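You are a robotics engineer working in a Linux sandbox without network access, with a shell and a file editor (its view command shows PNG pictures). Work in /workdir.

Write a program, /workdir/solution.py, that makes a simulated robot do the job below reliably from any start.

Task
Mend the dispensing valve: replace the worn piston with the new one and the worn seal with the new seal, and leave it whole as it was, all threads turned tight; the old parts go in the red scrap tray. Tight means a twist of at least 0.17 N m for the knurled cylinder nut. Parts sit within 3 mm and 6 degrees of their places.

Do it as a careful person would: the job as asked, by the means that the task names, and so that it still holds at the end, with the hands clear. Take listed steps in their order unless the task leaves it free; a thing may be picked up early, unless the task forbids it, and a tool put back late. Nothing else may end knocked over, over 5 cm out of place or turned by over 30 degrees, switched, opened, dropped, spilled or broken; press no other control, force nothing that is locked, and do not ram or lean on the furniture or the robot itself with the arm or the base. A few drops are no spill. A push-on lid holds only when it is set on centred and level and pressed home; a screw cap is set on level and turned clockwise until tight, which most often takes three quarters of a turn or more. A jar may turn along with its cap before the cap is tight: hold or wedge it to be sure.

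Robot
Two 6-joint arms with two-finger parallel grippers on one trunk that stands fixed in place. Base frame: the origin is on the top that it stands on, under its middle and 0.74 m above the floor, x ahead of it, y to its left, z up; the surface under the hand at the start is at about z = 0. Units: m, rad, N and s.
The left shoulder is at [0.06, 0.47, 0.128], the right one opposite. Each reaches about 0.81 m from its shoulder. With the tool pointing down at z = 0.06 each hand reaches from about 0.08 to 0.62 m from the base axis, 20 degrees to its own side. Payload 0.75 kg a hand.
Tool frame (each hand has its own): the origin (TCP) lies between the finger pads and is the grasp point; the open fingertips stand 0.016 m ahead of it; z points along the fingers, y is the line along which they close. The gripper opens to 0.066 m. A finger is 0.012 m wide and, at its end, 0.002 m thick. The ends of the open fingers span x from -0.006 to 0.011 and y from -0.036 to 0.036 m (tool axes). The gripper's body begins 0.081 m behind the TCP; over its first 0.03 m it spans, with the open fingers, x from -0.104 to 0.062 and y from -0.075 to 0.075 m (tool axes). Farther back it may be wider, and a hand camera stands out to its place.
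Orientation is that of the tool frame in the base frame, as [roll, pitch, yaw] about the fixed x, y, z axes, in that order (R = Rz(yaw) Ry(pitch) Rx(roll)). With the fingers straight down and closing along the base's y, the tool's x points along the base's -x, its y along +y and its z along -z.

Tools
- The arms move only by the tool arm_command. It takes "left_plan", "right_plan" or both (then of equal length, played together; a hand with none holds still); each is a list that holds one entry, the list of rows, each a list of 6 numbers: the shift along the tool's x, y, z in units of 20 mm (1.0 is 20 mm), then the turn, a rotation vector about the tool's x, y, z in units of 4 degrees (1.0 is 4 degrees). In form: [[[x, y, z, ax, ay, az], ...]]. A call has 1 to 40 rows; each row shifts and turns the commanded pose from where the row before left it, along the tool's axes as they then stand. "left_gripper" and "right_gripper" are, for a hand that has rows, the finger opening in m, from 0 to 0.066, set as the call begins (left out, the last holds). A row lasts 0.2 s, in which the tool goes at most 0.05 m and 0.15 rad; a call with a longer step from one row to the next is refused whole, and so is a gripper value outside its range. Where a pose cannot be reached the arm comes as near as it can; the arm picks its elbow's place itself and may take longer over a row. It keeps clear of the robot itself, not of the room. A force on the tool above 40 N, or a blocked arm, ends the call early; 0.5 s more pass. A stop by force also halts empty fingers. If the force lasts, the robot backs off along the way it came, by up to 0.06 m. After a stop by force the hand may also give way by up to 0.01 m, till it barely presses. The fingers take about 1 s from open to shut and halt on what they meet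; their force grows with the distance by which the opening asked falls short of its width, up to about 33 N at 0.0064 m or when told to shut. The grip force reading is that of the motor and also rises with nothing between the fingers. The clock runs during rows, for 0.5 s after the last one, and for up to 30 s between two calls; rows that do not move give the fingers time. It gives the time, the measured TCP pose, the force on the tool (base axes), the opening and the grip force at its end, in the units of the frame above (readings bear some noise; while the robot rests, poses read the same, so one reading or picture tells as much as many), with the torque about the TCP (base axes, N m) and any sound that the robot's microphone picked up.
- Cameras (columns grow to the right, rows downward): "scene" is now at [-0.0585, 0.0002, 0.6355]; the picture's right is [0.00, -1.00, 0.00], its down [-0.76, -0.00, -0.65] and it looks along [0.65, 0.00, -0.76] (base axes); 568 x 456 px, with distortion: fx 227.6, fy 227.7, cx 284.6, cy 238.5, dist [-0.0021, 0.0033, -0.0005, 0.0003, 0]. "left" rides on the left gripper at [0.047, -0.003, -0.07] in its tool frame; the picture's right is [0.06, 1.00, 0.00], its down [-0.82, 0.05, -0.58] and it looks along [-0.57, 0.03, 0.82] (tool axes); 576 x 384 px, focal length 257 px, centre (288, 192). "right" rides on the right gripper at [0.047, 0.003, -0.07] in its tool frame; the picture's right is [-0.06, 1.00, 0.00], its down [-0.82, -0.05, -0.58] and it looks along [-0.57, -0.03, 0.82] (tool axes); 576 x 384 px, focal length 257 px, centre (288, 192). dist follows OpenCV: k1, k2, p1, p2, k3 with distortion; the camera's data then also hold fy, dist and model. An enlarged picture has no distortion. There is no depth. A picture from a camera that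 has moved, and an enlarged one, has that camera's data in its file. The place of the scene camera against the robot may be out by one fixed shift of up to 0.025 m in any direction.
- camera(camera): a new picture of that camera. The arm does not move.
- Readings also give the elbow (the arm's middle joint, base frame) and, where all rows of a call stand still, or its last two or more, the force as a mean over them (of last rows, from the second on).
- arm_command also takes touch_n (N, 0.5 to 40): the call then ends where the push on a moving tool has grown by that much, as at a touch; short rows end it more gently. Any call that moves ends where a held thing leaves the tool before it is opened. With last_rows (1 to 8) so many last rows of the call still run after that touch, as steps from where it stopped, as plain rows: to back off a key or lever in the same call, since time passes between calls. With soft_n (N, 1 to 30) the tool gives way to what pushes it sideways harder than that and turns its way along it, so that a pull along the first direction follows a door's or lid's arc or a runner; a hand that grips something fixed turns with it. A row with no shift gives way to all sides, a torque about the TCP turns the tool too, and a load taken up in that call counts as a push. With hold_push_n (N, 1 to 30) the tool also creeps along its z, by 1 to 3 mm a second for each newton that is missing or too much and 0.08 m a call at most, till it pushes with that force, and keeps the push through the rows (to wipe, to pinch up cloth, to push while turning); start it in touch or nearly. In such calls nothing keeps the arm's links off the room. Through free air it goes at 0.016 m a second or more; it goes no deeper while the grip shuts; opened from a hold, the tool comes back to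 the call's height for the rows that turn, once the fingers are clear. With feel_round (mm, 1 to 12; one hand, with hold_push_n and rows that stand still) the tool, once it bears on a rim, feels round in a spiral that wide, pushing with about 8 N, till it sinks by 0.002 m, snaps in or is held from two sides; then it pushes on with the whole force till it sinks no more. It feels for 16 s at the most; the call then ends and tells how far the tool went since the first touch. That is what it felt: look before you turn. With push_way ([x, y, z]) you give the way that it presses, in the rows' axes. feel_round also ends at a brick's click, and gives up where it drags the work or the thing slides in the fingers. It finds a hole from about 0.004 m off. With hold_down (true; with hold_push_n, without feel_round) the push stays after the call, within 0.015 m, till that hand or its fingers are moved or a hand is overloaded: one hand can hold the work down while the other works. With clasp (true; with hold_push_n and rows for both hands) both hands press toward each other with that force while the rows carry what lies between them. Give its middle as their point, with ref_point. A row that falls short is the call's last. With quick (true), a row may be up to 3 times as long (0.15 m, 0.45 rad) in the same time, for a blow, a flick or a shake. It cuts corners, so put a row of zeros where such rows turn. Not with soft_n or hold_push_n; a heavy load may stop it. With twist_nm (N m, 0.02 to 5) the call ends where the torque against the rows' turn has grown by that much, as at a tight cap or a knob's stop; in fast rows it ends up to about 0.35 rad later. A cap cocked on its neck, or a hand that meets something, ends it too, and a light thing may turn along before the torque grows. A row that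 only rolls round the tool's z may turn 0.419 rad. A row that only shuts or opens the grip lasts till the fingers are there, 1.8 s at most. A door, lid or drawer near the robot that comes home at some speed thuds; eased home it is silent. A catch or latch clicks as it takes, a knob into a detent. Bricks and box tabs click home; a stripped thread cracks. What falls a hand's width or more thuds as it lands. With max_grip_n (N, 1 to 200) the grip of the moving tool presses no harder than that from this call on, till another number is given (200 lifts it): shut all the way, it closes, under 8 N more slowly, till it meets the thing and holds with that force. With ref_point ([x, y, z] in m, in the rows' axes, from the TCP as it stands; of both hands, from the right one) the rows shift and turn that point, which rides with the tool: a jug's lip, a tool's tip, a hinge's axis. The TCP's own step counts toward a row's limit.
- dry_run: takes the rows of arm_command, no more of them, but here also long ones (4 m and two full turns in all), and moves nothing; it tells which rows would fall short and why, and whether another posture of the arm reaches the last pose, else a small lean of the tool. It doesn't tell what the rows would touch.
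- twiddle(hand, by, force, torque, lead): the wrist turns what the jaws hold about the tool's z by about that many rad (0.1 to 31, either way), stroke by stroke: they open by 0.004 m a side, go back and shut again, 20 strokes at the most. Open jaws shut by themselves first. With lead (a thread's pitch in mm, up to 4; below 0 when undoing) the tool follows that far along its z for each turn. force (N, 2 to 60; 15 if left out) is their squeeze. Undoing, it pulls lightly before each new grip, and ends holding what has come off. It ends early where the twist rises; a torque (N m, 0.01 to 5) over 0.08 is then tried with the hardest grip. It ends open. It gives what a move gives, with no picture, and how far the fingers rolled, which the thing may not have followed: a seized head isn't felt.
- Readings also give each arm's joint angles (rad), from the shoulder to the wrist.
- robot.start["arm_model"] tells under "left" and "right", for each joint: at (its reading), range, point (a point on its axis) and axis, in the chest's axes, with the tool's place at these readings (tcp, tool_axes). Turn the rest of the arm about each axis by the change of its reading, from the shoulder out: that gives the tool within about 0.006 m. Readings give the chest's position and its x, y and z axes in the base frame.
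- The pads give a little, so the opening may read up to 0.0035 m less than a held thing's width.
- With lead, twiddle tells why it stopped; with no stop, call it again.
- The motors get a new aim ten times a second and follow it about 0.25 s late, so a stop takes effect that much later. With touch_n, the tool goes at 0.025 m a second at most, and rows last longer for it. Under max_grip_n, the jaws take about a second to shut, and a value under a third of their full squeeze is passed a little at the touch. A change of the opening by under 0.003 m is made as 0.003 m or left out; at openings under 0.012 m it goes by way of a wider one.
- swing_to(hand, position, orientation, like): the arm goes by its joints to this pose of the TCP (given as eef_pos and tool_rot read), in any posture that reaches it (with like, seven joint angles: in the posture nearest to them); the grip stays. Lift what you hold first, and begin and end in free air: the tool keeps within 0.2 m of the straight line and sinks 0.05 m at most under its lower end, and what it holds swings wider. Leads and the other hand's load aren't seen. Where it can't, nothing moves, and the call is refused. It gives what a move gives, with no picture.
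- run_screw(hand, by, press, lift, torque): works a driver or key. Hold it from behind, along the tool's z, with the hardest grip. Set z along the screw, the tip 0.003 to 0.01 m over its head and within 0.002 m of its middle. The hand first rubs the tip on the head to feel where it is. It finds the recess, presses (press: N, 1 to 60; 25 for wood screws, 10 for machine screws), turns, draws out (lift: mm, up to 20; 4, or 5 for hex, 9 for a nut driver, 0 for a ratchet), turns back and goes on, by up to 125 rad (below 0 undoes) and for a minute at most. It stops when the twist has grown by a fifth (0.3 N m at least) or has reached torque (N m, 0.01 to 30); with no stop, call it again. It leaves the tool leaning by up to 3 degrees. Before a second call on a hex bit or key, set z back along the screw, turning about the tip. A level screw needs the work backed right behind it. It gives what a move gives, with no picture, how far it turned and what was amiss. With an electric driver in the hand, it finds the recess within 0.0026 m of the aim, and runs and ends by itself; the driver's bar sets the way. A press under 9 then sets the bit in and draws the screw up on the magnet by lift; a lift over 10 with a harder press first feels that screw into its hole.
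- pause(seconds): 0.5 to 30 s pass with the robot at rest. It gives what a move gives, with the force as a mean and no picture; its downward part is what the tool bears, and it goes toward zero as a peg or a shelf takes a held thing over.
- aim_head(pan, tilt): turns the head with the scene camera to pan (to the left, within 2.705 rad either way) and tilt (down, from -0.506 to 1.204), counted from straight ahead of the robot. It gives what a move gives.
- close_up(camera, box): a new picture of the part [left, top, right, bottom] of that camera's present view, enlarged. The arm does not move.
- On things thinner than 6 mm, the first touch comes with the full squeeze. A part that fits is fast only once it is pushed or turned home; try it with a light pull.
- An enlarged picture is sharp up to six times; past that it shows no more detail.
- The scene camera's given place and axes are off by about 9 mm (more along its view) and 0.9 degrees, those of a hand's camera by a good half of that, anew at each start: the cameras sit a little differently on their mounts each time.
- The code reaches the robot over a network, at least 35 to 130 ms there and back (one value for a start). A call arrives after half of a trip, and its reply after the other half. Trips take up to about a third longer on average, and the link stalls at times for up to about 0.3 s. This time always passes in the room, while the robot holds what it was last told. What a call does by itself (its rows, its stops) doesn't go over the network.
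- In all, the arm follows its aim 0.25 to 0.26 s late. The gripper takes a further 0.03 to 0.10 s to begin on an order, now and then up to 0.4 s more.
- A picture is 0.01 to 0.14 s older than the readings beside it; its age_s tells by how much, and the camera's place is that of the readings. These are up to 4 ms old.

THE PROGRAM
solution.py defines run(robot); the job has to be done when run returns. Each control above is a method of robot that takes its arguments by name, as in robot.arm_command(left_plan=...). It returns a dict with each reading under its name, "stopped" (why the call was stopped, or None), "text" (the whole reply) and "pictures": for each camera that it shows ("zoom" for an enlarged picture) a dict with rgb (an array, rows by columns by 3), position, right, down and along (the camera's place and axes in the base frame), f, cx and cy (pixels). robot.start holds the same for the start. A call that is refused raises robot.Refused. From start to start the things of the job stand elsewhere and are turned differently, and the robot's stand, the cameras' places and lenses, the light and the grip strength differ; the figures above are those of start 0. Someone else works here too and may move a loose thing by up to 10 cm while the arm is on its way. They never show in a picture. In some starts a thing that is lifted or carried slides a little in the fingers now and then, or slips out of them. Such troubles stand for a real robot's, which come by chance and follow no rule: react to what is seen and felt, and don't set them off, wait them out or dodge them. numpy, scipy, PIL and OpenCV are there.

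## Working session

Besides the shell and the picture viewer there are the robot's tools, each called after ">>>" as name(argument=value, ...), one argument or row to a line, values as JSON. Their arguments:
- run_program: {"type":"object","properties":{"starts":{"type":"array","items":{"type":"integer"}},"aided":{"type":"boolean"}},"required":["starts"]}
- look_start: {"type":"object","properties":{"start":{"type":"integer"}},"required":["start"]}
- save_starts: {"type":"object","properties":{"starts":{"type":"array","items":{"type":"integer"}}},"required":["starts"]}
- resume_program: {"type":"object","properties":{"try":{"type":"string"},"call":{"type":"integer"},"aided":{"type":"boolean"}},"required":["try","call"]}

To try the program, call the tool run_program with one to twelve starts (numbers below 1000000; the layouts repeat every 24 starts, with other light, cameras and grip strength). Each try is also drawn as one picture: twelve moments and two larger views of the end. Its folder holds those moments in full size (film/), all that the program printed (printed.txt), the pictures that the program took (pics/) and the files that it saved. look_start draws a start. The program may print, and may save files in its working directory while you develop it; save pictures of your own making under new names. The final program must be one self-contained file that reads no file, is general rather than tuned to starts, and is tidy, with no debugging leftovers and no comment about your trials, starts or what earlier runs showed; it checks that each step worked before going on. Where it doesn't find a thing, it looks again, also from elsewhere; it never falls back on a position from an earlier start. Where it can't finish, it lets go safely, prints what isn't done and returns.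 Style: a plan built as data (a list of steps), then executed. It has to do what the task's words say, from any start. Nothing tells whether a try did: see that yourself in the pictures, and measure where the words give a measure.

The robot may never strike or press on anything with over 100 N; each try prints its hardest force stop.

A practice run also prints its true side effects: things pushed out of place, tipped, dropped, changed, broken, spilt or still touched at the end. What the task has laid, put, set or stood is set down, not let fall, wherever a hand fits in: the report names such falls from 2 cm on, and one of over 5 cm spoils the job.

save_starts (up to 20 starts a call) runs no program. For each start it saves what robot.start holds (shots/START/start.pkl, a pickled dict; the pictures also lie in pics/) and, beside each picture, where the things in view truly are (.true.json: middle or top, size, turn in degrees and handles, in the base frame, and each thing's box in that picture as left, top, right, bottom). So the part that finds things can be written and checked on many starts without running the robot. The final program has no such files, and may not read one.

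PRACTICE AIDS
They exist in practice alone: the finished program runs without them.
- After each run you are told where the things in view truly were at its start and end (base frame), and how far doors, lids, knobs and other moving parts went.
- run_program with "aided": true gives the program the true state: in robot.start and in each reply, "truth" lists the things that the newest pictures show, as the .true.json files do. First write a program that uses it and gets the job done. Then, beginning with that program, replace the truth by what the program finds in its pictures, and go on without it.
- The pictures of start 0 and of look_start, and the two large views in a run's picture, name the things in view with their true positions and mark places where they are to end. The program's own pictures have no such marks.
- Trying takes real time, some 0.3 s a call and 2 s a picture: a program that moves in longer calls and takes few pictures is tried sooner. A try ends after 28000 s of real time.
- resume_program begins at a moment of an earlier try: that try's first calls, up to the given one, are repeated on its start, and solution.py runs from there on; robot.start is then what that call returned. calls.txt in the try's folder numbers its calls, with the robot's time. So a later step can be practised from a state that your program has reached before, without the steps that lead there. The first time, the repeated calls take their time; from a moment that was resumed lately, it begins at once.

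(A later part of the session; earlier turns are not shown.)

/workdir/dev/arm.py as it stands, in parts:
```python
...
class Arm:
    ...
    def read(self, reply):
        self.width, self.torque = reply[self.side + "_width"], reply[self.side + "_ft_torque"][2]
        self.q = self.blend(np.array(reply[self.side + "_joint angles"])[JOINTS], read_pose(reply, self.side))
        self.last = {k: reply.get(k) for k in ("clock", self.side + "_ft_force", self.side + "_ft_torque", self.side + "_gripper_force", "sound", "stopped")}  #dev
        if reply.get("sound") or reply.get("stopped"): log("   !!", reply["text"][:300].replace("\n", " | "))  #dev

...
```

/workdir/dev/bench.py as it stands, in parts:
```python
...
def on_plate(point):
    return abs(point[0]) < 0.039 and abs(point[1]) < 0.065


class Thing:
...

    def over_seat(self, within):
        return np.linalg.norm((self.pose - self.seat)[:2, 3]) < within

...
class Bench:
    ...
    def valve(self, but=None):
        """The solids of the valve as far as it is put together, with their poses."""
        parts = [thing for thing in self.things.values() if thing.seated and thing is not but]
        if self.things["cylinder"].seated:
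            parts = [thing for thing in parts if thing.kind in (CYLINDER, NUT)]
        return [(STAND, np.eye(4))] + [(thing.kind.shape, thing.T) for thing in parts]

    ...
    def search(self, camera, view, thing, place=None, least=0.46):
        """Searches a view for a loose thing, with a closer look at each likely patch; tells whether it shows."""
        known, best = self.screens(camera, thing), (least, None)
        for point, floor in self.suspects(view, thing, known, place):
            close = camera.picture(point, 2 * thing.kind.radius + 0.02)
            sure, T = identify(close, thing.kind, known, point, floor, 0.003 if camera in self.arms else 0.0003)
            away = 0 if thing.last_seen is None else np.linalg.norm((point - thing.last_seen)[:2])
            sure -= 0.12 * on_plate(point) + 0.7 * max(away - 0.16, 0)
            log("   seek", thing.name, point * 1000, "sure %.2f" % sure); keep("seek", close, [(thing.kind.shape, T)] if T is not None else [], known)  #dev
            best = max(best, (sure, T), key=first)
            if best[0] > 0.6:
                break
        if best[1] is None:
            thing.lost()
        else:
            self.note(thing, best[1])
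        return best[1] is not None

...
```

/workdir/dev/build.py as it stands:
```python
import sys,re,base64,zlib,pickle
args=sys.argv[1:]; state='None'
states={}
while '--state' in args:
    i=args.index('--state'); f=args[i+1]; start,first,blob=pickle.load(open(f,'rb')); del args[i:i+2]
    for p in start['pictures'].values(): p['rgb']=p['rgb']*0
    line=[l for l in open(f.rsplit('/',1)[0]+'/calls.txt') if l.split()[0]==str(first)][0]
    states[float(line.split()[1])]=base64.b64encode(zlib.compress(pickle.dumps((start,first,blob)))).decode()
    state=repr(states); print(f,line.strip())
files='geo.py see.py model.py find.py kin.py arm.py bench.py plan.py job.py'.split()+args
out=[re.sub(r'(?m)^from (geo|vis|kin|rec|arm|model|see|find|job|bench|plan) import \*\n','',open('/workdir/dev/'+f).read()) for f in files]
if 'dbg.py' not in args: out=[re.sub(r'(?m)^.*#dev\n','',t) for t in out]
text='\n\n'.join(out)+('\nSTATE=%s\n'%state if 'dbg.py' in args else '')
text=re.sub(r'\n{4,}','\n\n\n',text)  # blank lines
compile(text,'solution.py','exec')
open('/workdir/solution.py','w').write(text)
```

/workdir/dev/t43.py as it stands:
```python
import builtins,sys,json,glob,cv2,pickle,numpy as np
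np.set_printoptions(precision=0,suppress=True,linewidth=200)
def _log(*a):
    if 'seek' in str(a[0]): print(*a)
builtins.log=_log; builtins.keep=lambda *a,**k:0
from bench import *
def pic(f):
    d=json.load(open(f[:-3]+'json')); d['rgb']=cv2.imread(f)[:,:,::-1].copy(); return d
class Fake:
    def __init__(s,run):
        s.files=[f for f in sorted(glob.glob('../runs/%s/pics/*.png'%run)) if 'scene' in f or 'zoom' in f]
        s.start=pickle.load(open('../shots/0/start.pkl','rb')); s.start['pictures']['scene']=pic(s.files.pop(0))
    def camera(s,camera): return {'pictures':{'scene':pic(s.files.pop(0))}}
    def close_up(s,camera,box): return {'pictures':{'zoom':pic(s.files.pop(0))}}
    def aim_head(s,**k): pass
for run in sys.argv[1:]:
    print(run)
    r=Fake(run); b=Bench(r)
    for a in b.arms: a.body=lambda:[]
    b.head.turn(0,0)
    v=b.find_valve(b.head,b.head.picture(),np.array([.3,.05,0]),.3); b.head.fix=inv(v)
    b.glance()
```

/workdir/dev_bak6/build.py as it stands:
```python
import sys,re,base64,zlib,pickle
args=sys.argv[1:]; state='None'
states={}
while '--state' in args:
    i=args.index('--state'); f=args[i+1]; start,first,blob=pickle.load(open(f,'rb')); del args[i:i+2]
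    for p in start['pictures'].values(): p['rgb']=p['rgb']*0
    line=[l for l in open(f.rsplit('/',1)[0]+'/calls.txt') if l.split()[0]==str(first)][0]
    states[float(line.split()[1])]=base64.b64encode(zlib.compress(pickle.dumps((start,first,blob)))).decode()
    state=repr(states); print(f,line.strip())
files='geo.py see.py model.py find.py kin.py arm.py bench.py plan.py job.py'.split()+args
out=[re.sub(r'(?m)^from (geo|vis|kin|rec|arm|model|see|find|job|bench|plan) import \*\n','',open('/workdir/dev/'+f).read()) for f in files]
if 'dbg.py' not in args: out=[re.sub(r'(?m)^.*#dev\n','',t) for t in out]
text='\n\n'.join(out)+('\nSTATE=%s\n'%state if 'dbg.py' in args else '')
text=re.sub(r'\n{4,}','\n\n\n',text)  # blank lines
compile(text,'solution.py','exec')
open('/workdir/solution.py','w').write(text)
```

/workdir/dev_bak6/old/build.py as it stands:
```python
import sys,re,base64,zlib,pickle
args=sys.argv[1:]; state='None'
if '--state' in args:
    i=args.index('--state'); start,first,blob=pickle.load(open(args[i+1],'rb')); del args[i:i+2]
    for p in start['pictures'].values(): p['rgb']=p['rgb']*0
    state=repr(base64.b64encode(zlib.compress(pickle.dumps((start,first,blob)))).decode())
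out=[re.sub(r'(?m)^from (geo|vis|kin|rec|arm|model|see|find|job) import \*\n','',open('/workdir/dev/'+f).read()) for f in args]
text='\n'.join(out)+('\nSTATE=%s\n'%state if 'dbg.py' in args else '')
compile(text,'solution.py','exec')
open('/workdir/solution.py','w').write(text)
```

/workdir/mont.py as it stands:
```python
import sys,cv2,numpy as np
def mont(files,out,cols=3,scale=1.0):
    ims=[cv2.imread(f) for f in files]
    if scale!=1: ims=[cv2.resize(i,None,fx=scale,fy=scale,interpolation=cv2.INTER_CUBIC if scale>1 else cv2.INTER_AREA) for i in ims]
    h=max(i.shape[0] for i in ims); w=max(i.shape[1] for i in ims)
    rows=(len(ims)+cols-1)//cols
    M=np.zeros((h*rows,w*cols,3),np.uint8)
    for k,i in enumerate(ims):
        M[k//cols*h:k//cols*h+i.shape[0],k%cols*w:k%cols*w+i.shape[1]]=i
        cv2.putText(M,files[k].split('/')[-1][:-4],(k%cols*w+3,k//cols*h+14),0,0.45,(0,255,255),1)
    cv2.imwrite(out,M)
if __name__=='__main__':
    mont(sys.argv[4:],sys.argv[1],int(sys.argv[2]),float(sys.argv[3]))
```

View /workdir/runs/053_start157/film.png

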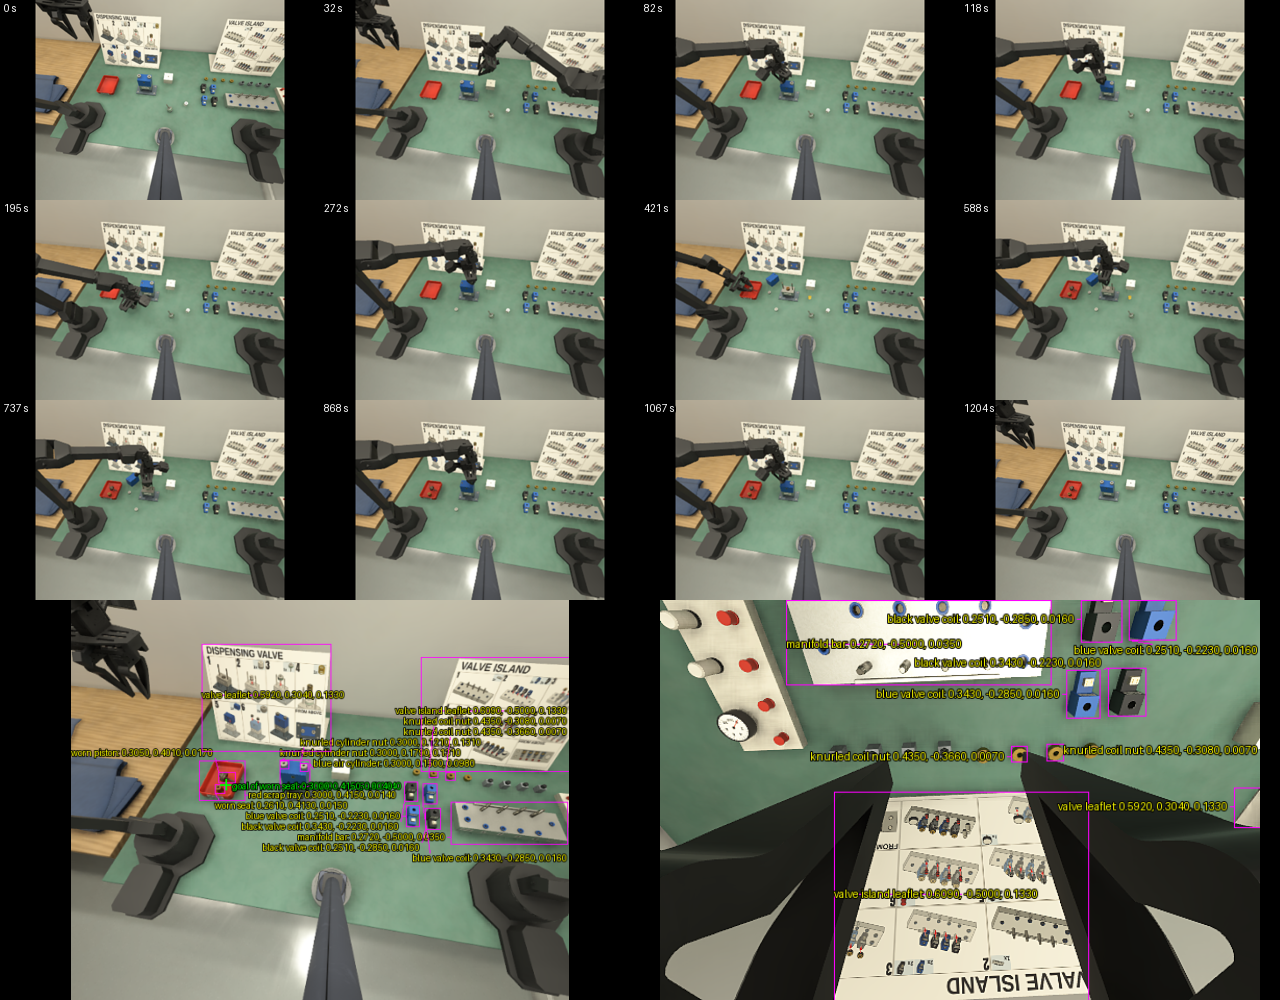

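```bash
cd /workdir/runs/053_start157; for n in 98 255 342 357; do sed -n "$((n-5)),$((n+4))p" calls.txt | tr '\n' ';'; echo; done; ls pics | grep png | tr '\n' ' ' | cut -c1-3000
```

```text
93 156.0 s arm_command;94 156.1 s close_up;95 158.2 s arm_command;96 159.5 s arm_command;97 161.9 s arm_command;98 162.7 s swing_to;99 164.7 s arm_command;100 167.2 s arm_command;101 167.3 s close_up;102 169.5 s arm_command;
250 439.1 s arm_command;251 439.2 s camera;252 441.0 s arm_command;253 442.4 s arm_command;254 444.6 s arm_command;255 445.4 s swing_to;256 447.6 s arm_command;257 450.2 s arm_command;258 450.2 s close_up;259 450.3 s close_up;
337 598.0 s arm_command;338 598.0 s close_up;339 601.3 s arm_command;340 601.4 s close_up;341 603.7 s arm_command;342 604.5 s swing_to;343 606.5 s arm_command;344 608.2 s arm_command;345 611.0 s arm_command;346 611.1 s close_up;
352 625.2 s close_up;353 626.6 s close_up;354 628.4 s arm_command;355 633.7 s arm_command;356 639.6 s arm_command;357 640.5 s swing_to;358 643.1 s arm_command;359 643.1 s close_up;360 646.1 s arm_command;361 646.2 s close_up;
000_left.png 000_right.png 000_scene.png 004_scene.png 005_scene.png 006_zoom.png 007_zoom.png 008_zoom.png 009_zoom.png 010_zoom.png 011_zoom.png 012_zoom.png 013_scene.png 016_zoom.png 018_zoom.png 021_right.png 022_zoom.png 027_right.png 030_right.png 032_right.png 035_zoom.png 037_zoom.png 041_left.png 042_zoom.png 045_left.png 048_left.png 049_zoom.png 050_zoom.png 051_zoom.png 055_left.png 056_zoom.png 058_left.png 068_zoom.png 075_zoom.png 082_zoom.png 089_zoom.png 095_zoom.png 101_zoom.png 108_zoom.png 115_zoom.png 123_zoom.png 127_left.png 128_zoom.png 130_left.png 137_zoom.png 141_zoom.png 145_zoom.png 146_zoom.png 147_zoom.png 151_left.png 152_zoom.png 154_left.png 166_zoom.png 172_zoom.png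 179_zoom.png 186_zoom.png 193_zoom.png 201_zoom.png 208_zoom.png 213_zoom.png 216_zoom.png 220_zoom.png 221_zoom.png 222_zoom.png 225_left.png 226_zoom.png 229_left.png 233_zoom.png 235_zoom.png 240_zoom.png 241_zoom.png 242_zoom.png 245_left.png 246_zoom.png 248_left.png 251_zoom.png 254_zoom.png 258_zoom.png 259_zoom.png 260_zoom.png 261_zoom.png 262_zoom.png 265_left.png 266_zoom.png 269_left.png 273_zoom.png 275_left.png 276_zoom.png 281_zoom.png 282_zoom.png 283_zoom.png 284_zoom.png 287_left.png 288_zoom.png 290_left.png 298_zoom.png 299_zoom.png 300_zoom.png 303_left.png 304_zoom.png 306_left.png 311_zoom.png 314_left.png 315_zoom.png 319_zoom.png 320_zoom.png 323_zoom.png 325_zoom.png 331_zoom.png 333_zoom.png 337_zoom.png 338_zoom.png 341_zoom.png 343_zoom.png 347_zoom.png 350_left.png 351_zoom.png 364_left.png 365_zoom.png 369_left.png 376_left.png 377_zoom.png 378_zoom.png 383_zoom.png 385_zoom.png 391_zoom.png 393_zoom.png 398_zoom.png 399_zoom.png 405_zoom.png 407_zoom.png 411_zoom.png 415_left.png 416_zoom.png 430_left.png 431_zoom.png 432_zoom.png 435_zoom.png 437_zoom.png 444_zoom.png 447_left.png 448_zoom.png 455_left.png 456_zoom.png 457_zoom.png 460_zoom.png 462_zoom.png 465_zoom.png 468_left.png 469_zoom.png 481_left.png 482_zoom.png 483_zoom.png 486_zoom.png 488_zoom.png 493_zoom.png 497_left.png 498_zoom.png 504_zoom.png 511_zoom.png 517_zoom.png 524_zoom.png 530_zoom.png 536_zoom.png 568_zoom.png 586_zoom.png 605_zoom.png 623_zoom.png 641_left.png 642_zoom.png 643_zoom.png 647_zoom.png 649_zoom.png 652_zoom.png 655_left.png 656_zoom.png 663_zoom.png 670_zoom.png 676_zoom.png 681_zoom.png 687_zoom.png 692_zoom.png 724_zoom.png 744_zoom.png 759_zoom.png 772_zoom.png 782_left.png 783_zoom.png 
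```

```bash
cd /workdir; P=runs/053_start157/pics; python3 mont.py pics/a.png 4 0.55 $P/095_zoom.png $P/101_zoom.png $P/108_zoom.png $P/115_zoom.png $P/254_zoom.png $P/258_zoom.png $P/260_zoom.png $P/266_zoom.png $P/269_left.png $P/273_zoom.png $P/275_left.png $P/276_zoom.png $P/347_zoom.png $P/351_zoom.png $P/365_zoom.png $P/369_left.png
```

```text
(no output)
```

View /workdir/pics/a.png

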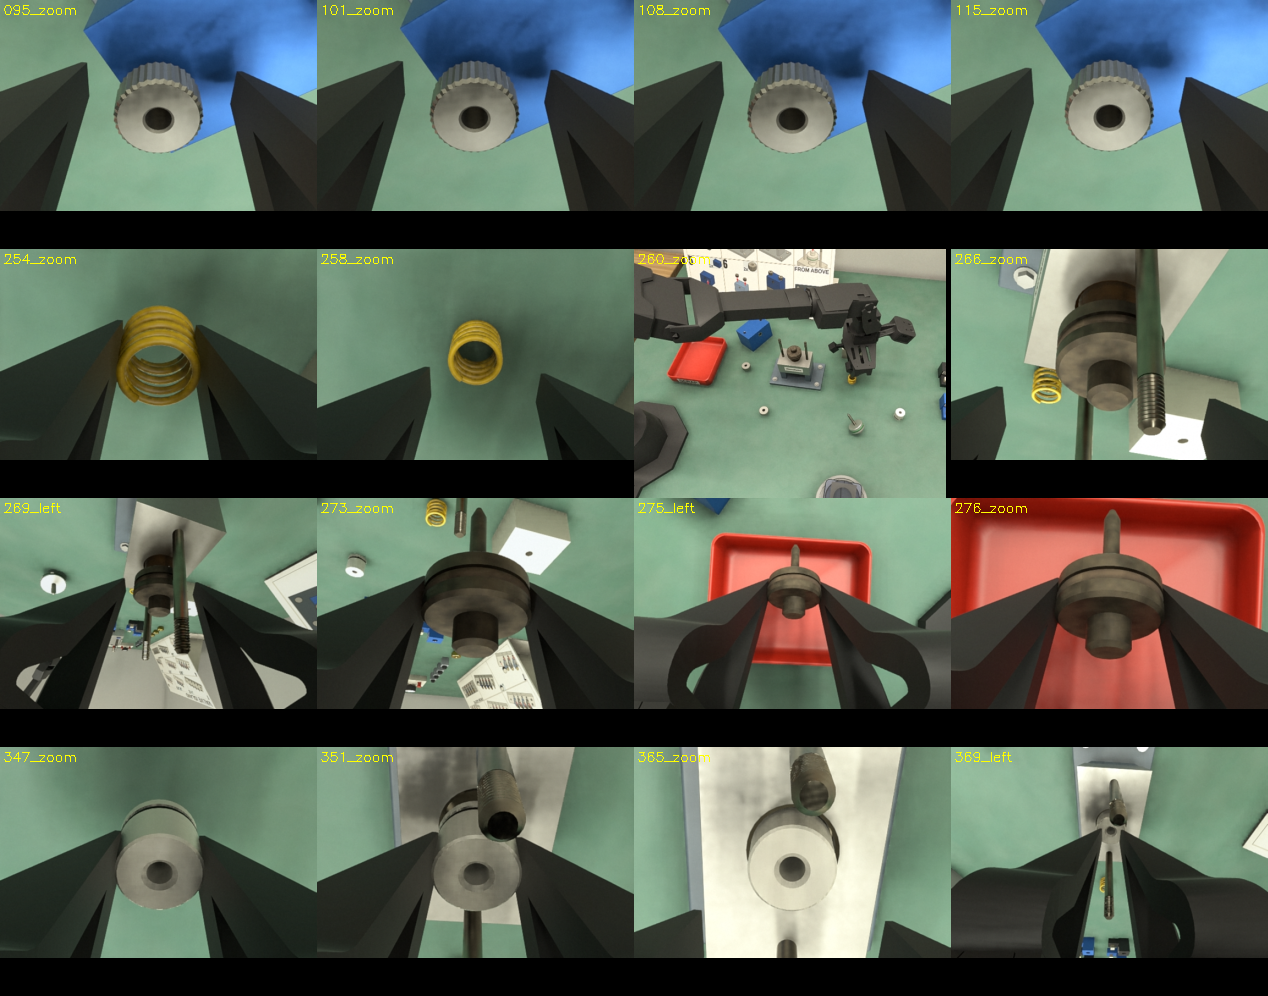

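```bash
cd /workdir; P=runs/053_start157/pics; python3 - <<'E'
import glob
calls=[l.split() for l in open('/workdir/runs/053_start157/calls.txt')]
pc=[c for c in calls if c[2] in('camera','close_up')]
fs=[f.split('/')[-1] for f in sorted(glob.glob('/workdir/runs/053_start157/pics/*.png'))][3:]
print(len(pc),len(fs))
for c,f in zip(pc,fs):
    if any(abs(int(c[0])-n)<8 for n in (98,255,342,357)): print(c[0],c[1],f,end='; ')
E
```

```text
0 185
```

```bash
cd /workdir; python3 - <<'E'
import glob
calls=[l.split() for l in open('/workdir/runs/053_start157/calls.txt')]
pc=[c for c in calls if c[-1] in('camera','close_up')]
fs=[f.split('/')[-1] for f in sorted(glob.glob('/workdir/runs/053_start157/pics/*.png'))][3:]
print(len(pc),len(fs))
for c,f in zip(pc,fs):
    if any(abs(int(c[0])-n)<8 for n in (98,255,342,357)): print(c[0],c[1],f,end='; ')
E
```

```text
185 185
94 156.1 115_zoom.png; 101 167.3 123_zoom.png; 104 171.8 127_left.png; 105 171.9 128_zoom.png; 248 436.6 287_left.png; 249 436.8 288_zoom.png; 251 439.2 290_left.png; 258 450.2 298_zoom.png; 259 450.3 299_zoom.png; 260 450.4 300_zoom.png; 338 598.0 383_zoom.png; 340 601.4 385_zoom.png; 346 611.1 391_zoom.png; 348 617.7 393_zoom.png; 352 625.2 398_zoom.png; 353 626.6 399_zoom.png; 359 643.1 405_zoom.png; 361 646.2 407_zoom.png; 
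```

```bash
cd /workdir; P=runs/053_start157/pics; python3 mont.py pics/a.png 4 0.55 $P/115_zoom.png $P/123_zoom.png $P/127_left.png $P/128_zoom.png $P/288_zoom.png $P/290_left.png $P/298_zoom.png $P/304_zoom.png $P/385_zoom.png $P/391_zoom.png $P/398_zoom.png $P/405_zoom.png
```

```text
(no output)
```

View /workdir/pics/a.png

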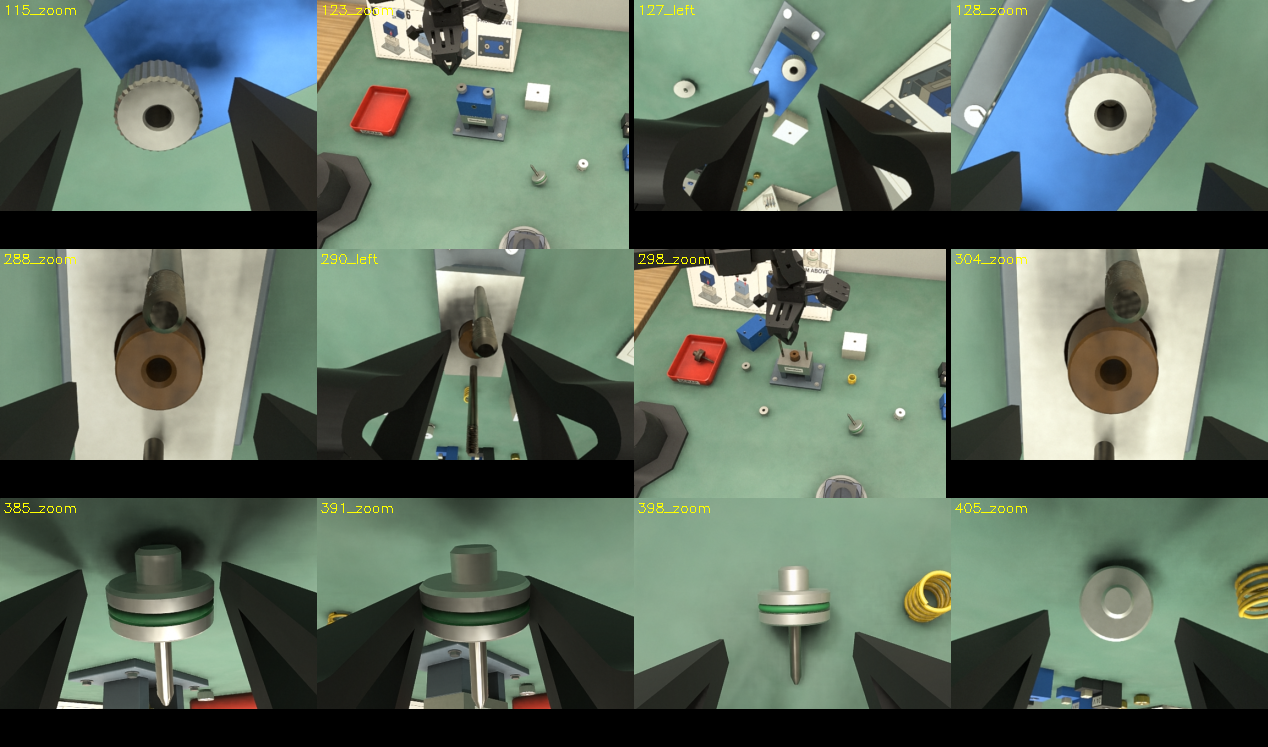

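```bash
cd /workdir/dev; python3 - <<'E'
s=open('bench.py').read()
s=s.replace('''    def over_seat(self, within):
''','''    def doubt(self, point):
        """What it counts against a find that it is far from where the thing was, or at first, from the valve."""
        if self.last_seen is None:
            return 2.5 * max(np.linalg.norm(point[:2]) - 0.3, 0)
        return 0.7 * max(np.linalg.norm((point - self.last_seen)[:2]) - 0.16, 0)

    def over_seat(self, within):
''')
s=s.replace('''            away = 0 if thing.last_seen is None else np.linalg.norm((point - thing.last_seen)[:2])
            sure -= 0.12 * on_plate(point) + 0.7 * max(away - 0.16, 0)
''','''            sure -= 0.12 * on_plate(point) + thing.doubt(point)
''')
open('bench.py','w').write(s)
E
python3 t43.py 053_start158 053_start154 045_start144 2>&1 | grep -v "sure -\|sure 0.[012]"; cat mkgauge.py gfit.py; sed -n 1,60p gauge.py | cut -c1-200
```

```text
053_start158
   seek tray [  0. 270.  14.] sure 0.85
   seek holder [ 102. -138.   19.] sure 0.90
   seek new piston [-85.  69.  25.] sure 0.67
053_start154
   seek tray [  0. 270.  14.] sure 0.88
   seek holder [ 102. -138.   19.] sure 0.88
   seek new piston [  16. -147.   25.] sure 0.47
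045_start144
   seek tray [  0. 259.  14.] sure 0.98
   seek holder [ 102. -138.   19.] sure 0.92
   seek new piston [-120. -257.   25.] sure 0.59
import pickle,base64,zlib,sys,cv2,numpy as np
run=sys.argv[1]; S={}
for s in sys.argv[2:]:
    st=pickle.load(open('/workdir/shots/%s/start.pkl'%s,'rb'))
    st={k:v for k,v in st.items() if k!='truth'}
    st['pictures']={k:dict({a:p[a] for a in p.keys()},rgb=cv2.imencode('.jpg',np.asarray(p['rgb']))[1].tobytes()) for k,p in st['pictures'].items()}
    S[float(open('/workdir/runs/%s_start%s/calls.txt'%(run,s)).read().strip().split('\n')[-1].split()[1])]=st
open('gauge.py','w').write('STARTS=%r\n'%base64.b64encode(zlib.compress(pickle.dumps(S))).decode()+'''
def gauge(bench,nut):
    arm=bench.left
    reach_for(bench,arm,nut,seated_grasp(bench,nut)); close_on(arm,nut)
    rows=[]
    for k in range(60):
        arm.roll(arm.aim[5]+(0.015 if k<45 else 0.06))
        rows.append((arm.q[5],-arm.torque,-STIFFNESS[5]*(arm.q[5]+arm.band[5,0]-arm.aim[5])))
    rows=np.array(rows); log(nut.name,'\\n',rows.T)
    both=rows[:,1:].mean(1); free=np.median(both[-10:])
    print(nut.name,'peak %.2f, best three %.2f, free %.2f, grip %.0f'%(both.max(),np.sort(both)[-3:].mean(),free,arm.last['left_gripper_force']))
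    release(arm,nut,nut.T)
    return True
def run(robot):
    S=pickle.loads(zlib.decompress(base64.b64decode(STARTS))); now=robot.start
    st=S[min(S,key=lambda t:abs(t-now['clock']))]
    for p in st['pictures'].values(): p['rgb']=cv2.imdecode(np.frombuffer(p['rgb'],np.uint8),1)
    st={**st,**{k:v for k,v in now.items() if k not in ('pictures','arm_model')}}
    robot=Recorder(robot,st); bench=Bench(robot)
    for name in ('new seal','new piston'): del bench.things[name]
    try:
        carry_out(bench,survey,None); calibrate(bench,bench.left)
        for name in ('left nut','right nut'): carry_out(bench,gauge,name)
    except Exception: print(traceback.format_exc()[-400:])
''')
import re,sys,numpy as np
for run in sys.argv[1:]:
    t=open('/workdir/runs/%s/log.txt'%run).read()
    for m in re.finditer(r'(?m)^(left nut|right nut) \n( \[\[.*?\]\])',t,re.S):
        a=np.array([float(x) for x in re.findall(r'-?\d+\.\d*',m.group(2))]).reshape(3,-1)
        q=a[0]-a[0,0]; y=a[1]; k0=int(np.argmax(np.convolve(y,[1,1,1],'same')[:25])); free=np.mean(y[-25:])
        best=min((np.sum((y[k0:]-free-s*np.maximum(e-q[k0:],0))**2),s,e) for s in np.arange(.7,1.5,.02) for e in np.arange(0,.6,.005))
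        _,s,e=best
        print(run,m.group(1),'k0',k0,'free %.3f'%free,'slope %.2f'%s,'to seat %.1f deg'%np.degrees(e),'peak above free %.3f'%(s*(e-q[k0])), np.round(y[:14],2))
STARTS='eJyctwVYlNvXNj7k0N0NA9JINwwhDCEh3Uh3d5eAwAAOqUiItEgpKd0lISHdJc2AwiD1Rz3n957zvu/1Xf/v2zDPs2Otte91r72evXc4avpPDMDvEpLGBpGBTdj+Kvd1KNDL283d3cY6TR2K6m3j751msI0MAFg5u1k5iTPw8vBiOdvYepvb2Niau7t5iTMY

def gauge(bench,nut):
    arm=bench.left
    reach_for(bench,arm,nut,seated_grasp(bench,nut)); close_on(arm,nut)
    rows=[]
    for k in range(60):
        arm.roll(arm.aim[5]+(0.015 if k<45 else 0.06))
        rows.append((arm.q[5],-arm.torque,-STIFFNESS[5]*(arm.q[5]+arm.band[5,0]-arm.aim[5])))
    rows=np.array(rows); log(nut.name,'\n',rows.T)
    both=rows[:,1:].mean(1); free=np.median(both[-10:])
    print(nut.name,'peak %.2f, best three %.2f, free %.2f, grip %.0f'%(both.max(),np.sort(both)[-3:].mean(),free,arm.last['left_gripper_force']))
    release(arm,nut,nut.T)
    return True
def run(robot):
    S=pickle.loads(zlib.decompress(base64.b64decode(STARTS))); now=robot.start
    st=S[min(S,key=lambda t:abs(t-now['clock']))]
    for p in st['pictures'].values(): p['rgb']=cv2.imdecode(np.frombuffer(p['rgb'],np.uint8),1)
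    st={**st,**{k:v for k,v in now.items() if k not in ('pictures','arm_model')}}
    robot=Recorder(robot,st); bench=Bench(robot)
    for name in ('new seal','new piston'): del bench.things[name]
    try:
        carry_out(bench,survey,None); calibrate(bench,bench.left)
        for name in ('left nut','right nut'): carry_out(bench,gauge,name)
    except Exception: print(traceback.format_exc()[-400:])
```

>>> save_starts(
  starts=[156],
)

```text
shots/156: start.pkl, pics/000_scene.true.json, pics/000_right.true.json, pics/000_left.true.json
```

```bash
cd /workdir; cmp solution.py solution_v4.py && echo "solution = v4"; grep -n "doubt(" dev/bench.py; tail -1 runs/053_start156/calls.txt; ls shots/156
```

```text
solution = v4
48:    def doubt(self, point):
194:            sure -= 0.12 * on_plate(point) + thing.doubt(point)
741 1155.4 s arm_command
pics
start.pkl
```

```bash
cd /workdir/dev; python3 mkgauge.py 053 156 && python3 build.py dbg.py gauge.py; wc -c ../solution.py
```

```text
403255 ../solution.py
```

>>> resume_program(
  try="053_start156",
  call=741,
)

```text
start 156: the program ran to its end; ended at 1324 s after 160 calls; force stops 0; side effects: none; picture: runs/055_start156/film.png
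truly, at the start (base frame, m): new seal middle [0.319, 0.178, 0.011], turned 51.0 degrees; new piston middle [0.234, -0.035, 0.029], turned -57.0 degrees; blue air cylinder middle [0.3, 0.05, 0.098], turned -90.0 degrees; knurled cylinder nut middle [0.3, 0.079, 0.131], turned -90.0 degrees; knurled cylinder nut middle [0.3, 0.021, 0.131], turned -90.0 degrees; scrap top [0.3, 0.315, 0.004], turned -90.0 degrees; red scrap tray middle [0.3, 0.315, 0.014], turned -90.0 degrees; black valve coil middle [0.251, -0.385, 0.016], turned -90.0 degrees; blue valve coil middle [0.343, -0.385, 0.016], turned -90.0 degrees; manifold bar middle [0.272, -0.6, 0.035], turned -90.0 degrees; knurled coil nut middle [0.435, -0.466, 0.007], turned -90.0 degrees; blue valve coil middle [0.251, -0.323, 0.016], turned -90.0 degrees; black valve coil middle [0.343, -0.323, 0.016], turned -90.0 degrees; knurled coil nut middle [0.435, -0.408, 0.007], turned -90.0 degrees; knurled coil nut middle [0.435, -0.35, 0.007], turned -90.0 degrees; valve island leaflet middle [0.609, -0.6, 0.133], turned -90.0 degrees
truly, at the end (base frame, m): blue air cylinder middle [0.3, 0.05, 0.098], turned -90.0 degrees; knurled cylinder nut middle [0.3, 0.079, 0.131], turned 87.0 degrees; knurled cylinder nut middle [0.3, 0.021, 0.131], turned 103.0 degrees; worn piston middle [0.299, 0.301, 0.017], turned 46.0 degrees; worn seal middle [0.34, 0.312, 0.015], turned 0.0 degrees; scrap top [0.301, 0.314, 0.004], turned -90.0 degrees; piston holder middle [0.4, -0.085, 0.019], turned -90.0 degrees; valve leaflet middle [0.579, 0.081, 0.133], turned -96.0 degrees; black valve coil middle [0.251, -0.385, 0.016], turned -90.0 degrees; blue valve coil middle [0.343, -0.385, 0.016], turned -90.0 degrees; manifold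 bar middle [0.272, -0.6, 0.035], turned -90.0 degrees; red scrap tray middle [0.301, 0.314, 0.014], turned -90.0 degrees; blue valve coil middle [0.251, -0.323, 0.016], turned -90.0 degrees; knurled coil nut middle [0.435, -0.466, 0.007], turned -90.0 degrees; black valve coil middle [0.343, -0.323, 0.016], turned -90.0 degrees; knurled coil nut middle [0.435, -0.408, 0.007], turned -90.0 degrees
left nut peak 0.24, best three 0.24, free 0.04, grip 24
right nut peak 0.23, best three 0.22, free 0.04, grip 24
```

```bash
cd /workdir/dev; python3 gfit.py 055_start156 048_start152 049_start145 047_start144; python3 build.py; cd ..; diff solution.py solution_v4.py; cp solution.py solution_v5.py; mkdir -p dev_bak7 && cp dev/{geo,see,model,find,kin,arm,bench,plan,job}.py dev_bak7/
```

```text
055_start156 left nut k0 1 free 0.106 slope 0.70 to seat 15.2 deg peak above free 0.178 [0.26 0.27 0.26 0.25 0.23 0.21 0.25 0.2  0.22 0.22 0.2  0.17 0.16 0.18]
055_start156 right nut k0 2 free 0.058 slope 1.18 to seat 10.3 deg peak above free 0.189 [0.21 0.27 0.25 0.24 0.23 0.17 0.15 0.16 0.09 0.09 0.12 0.07 0.04 0.06]
048_start152 left nut k0 2 free 0.050 slope 0.74 to seat 11.2 deg peak above free 0.122 [0.11 0.18 0.16 0.18 0.14 0.17 0.1  0.08 0.1  0.13 0.09 0.03 0.05 0.03]
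048_start152 right nut k0 1 free 0.048 slope 0.70 to seat 10.0 deg peak above free 0.116 [0.24 0.15 0.2  0.1  0.12 0.11 0.11 0.07 0.08 0.1  0.07 0.04 0.06 0.03]
049_start145 left nut k0 1 free 0.054 slope 1.26 to seat 9.2 deg peak above free 0.189 [ 0.23  0.24  0.23  0.23  0.18  0.18  0.1   0.16  0.08  0.09  0.07 -0.
  0.09 -0.  ]
049_start145 right nut k0 3 free 0.093 slope 0.70 to seat 18.0 deg peak above free 0.193 [0.25 0.23 0.3  0.26 0.24 0.28 0.24 0.25 0.21 0.21 0.2  0.23 0.18 0.17]
047_start144 left nut k0 2 free 0.053 slope 1.22 to seat 11.2 deg peak above free 0.214 [0.18 0.29 0.26 0.25 0.22 0.23 0.15 0.19 0.16 0.13 0.12 0.1  0.06 0.03]
047_start144 right nut k0 1 free 0.058 slope 0.98 to seat 10.6 deg peak above free 0.172 [0.21 0.23 0.21 0.21 0.19 0.13 0.15 0.15 0.13 0.09 0.08 0.07 0.05 0.03]
1073,1078d1072
<     def doubt(self, point):
<         """What it counts against a find that it is far from where the thing was, or at first, from the valve."""
<         if self.last_seen is None:
<             return 2.5 * max(np.linalg.norm(point[:2]) - 0.3, 0)
<         return 0.7 * max(np.linalg.norm((point - self.last_seen)[:2]) - 0.16, 0)
< 
1215c1209,1210
<             sure -= 0.12 * on_plate(point) + thing.doubt(point)
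---
>             away = 0 if thing.last_seen is None else np.linalg.norm((point - thing.last_seen)[:2])
>             sure -= 0.12 * on_plate(point) + 0.7 * max(away - 0.16, 0)
```

```bash
cd /workdir; cat dev/x2.py; cat runs/051_start152/printed.txt | cut -c1-250; grep -n "nipped\|wound\|yaw" runs/051_start152/log.txt | cut -c1-200 | head -40
```

```text
def loosen(bench,arm,nut):
    y0=true_yaw(bench,nut)
    for k in range(12):
        regrip(bench,arm,nut,0.175*(k%3)); close_on(arm,nut); rows=[]
        for j in range(16):
            if astray(arm,nut): break
            arm.roll(arm.aim[5]+0.04); rows.append((-arm.torque,true_yaw(bench,nut)))
        if true_yaw(bench,nut)-y0>22:
            log(' loose after',k+1,'\n',np.array(rows).T); return
_nip,_wind=nip,wind
B=[]
def nip(arm,nut):
    r=_nip(arm,nut); log(' ## nip %.2f'%r,'yaw',true_yaw(B[0],nut)); return r
def wind(arm,nut):
    r=_wind(arm,nut); log(' ## wind %.2f'%r,'yaw',true_yaw(B[0],nut)); return r
def test(bench,nut):
    arm=bench.left; log('==',nut.name)
    reach_for(bench,arm,nut,seated_grasp(bench,nut)); close_on(arm,nut)
    for k in range(3):
        loosen(bench,arm,nut)
        arm.roll(arm.aim[5]+0.4+0.5*k); nut.T=moved(nut.seat,EZ*0.0003)
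        regrip(bench,arm,nut,STROKE); close_on(arm,nut)
        log(' ## tight',tighten(bench,arm,nut))
    release(arm,nut,nut.T)
def run(robot):
    robot=begin(robot); bench=Bench(robot); B.append(bench)
    for name in ('new seal','new piston'): del bench.things[name]
    try:
        carry_out(bench,survey,None); calibrate(bench,bench.left)
        for name in ('left nut','right nut'): test(bench,bench.things[name])
    except Exception: print(traceback.format_exc()[-400:])
    robot.save()
1:  valve? share 0.77 n 948 [273.42  95.98   0.  ] yaw -0.00 [ 27.66   5.64 -21.73   0.47  18.79   2.7 ]
23:  valve? share 0.87 n 338 [-14.15  28.91   0.  ] yaw 0.10 [-21.83   7.38  -0.03 -17.68 -51.94  72.53]
51:   wound to q6 1.50 h 0.0 w 0.0207 g 24 off 1.2 14 [-0.01  0.07  0.13  0.06  0.07  0.13  0.15  0.18  0.18  0.22  0.19  0.18] max 0.22
52: ## wind 0.20 yaw -86.0
57:   nipped h 0.0 off 3.1 [ 0.08 -0.01  0.06  0.13  0.14  0.19  0.23  0.16  0.22  0.16  0.02  0.06  0.06]
58: ## nip 0.21 yaw -88.0
62:   nipped h 0.0 off 4.1 [0.13 0.15 0.2  0.13 0.16 0.18 0.04 0.07 0.08 0.17 0.18]
63: ## nip 0.19 yaw -88.0
67:   nipped h 0.0 off 2.2 [0.16 0.13 0.12 0.1  0.05 0.07 0.08 0.13 0.12 0.17 0.16 0.18 0.19]
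68: ## nip 0.18 yaw -89.0
79:   wound to q6 0.87 h 0.0 w 0.0207 g 24 off 2.5 18 [0.17 0.13 0.11 0.1  0.05 0.02 0.05 0.25 0.25 0.25 0.24 0.25] max 0.25
80: ## wind 0.25 yaw -87.0
84:   nipped h 0.0 off 2.9 [ 0.06 -0.    0.14  0.13  0.18  0.2   0.24  0.23  0.23  0.21  0.07  0.11  0.12]
85: ## nip 0.23 yaw -88.0
89:   nipped h 0.0 off 4.1 [0.14 0.14 0.18 0.22 0.16 0.17 0.09 0.09 0.08 0.15 0.16 0.23]
90: ## nip 0.21 yaw -89.0
94:   nipped h 0.0 off 1.1 [0.22 0.14 0.1  0.1  0.12 0.09 0.07 0.03 0.16 0.2  0.29 0.24 0.21]
95: ## nip 0.25 yaw -90.0
104:   wound to q6 0.35 h 0.0 w 0.0207 g 23 off 2.6 23 [0.1  0.12 0.09 0.1  0.05 0.03 0.05 0.26 0.18 0.28 0.27 0.24] max 0.28
105: ## wind 0.27 yaw -88.0
109:   nipped h 0.0 off 2.9 [0.06 0.05 0.02 0.09 0.14 0.18 0.23 0.23 0.2  0.2  0.1  0.07 0.1 ]
110: ## nip 0.22 yaw -90.0
114:   nipped h 0.0 off 4.0 [0.11 0.12 0.19 0.2  0.16 0.19 0.05 0.03 0.1  0.14 0.17 0.19]
115: ## nip 0.20 yaw -90.0
119:   nipped h 0.0 off 1.1 [0.19 0.15 0.15 0.11 0.06 0.05 0.01 0.12 0.09 0.12 0.2  0.2  0.19]
120: ## nip 0.20 yaw -91.0
145:   wound to q6 1.63 h 0.1 w 0.0207 g 23 off 1.0 11 [0.   0.05 0.05 0.06 0.04 0.09 0.14 0.18 0.21 0.18 0.22 0.27] max 0.27
146: ## wind 0.23 yaw -86.0
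151:   nipped h 0.0 off 4.3 [0.11 0.17 0.17 0.2  0.19 0.2  0.2  0.14 0.12 0.15 0.13 0.2  0.17]
152: ## nip 0.20 yaw -87.0
156:   nipped h 0.0 off 4.4 [0.21 0.2  0.2  0.19 0.03 0.09 0.11 0.14 0.19 0.15]
157: ## nip 0.20 yaw -88.0
161:   nipped h 0.1 off 2.1 [0.14 0.11 0.09 0.07 0.01 0.09 0.14 0.18 0.23 0.16 0.2  0.12 0.07]
162: ## nip 0.20 yaw -88.0
172:   wound to q6 1.02 h 0.0 w 0.0207 g 23 off 3.1 18 [0.14 0.1  0.03 0.06 0.1  0.12 0.15 0.16 0.2  0.21 0.19 0.18] max 0.21
173: ## wind 0.20 yaw -85.0
177:   nipped h 0.0 off 4.0 [0.11 0.15 0.15 0.19 0.19 0.16 0.04 0.1  0.11 0.14 0.15]
178: ## nip 0.18 yaw -86.0
182:   nipped h 0.0 off 2.2 [0.21 0.2  0.18 0.17 0.04 0.09 0.12 0.15 0.08 0.08 0.13 0.13 0.15]
183: ## nip 0.20 yaw -88.0
```

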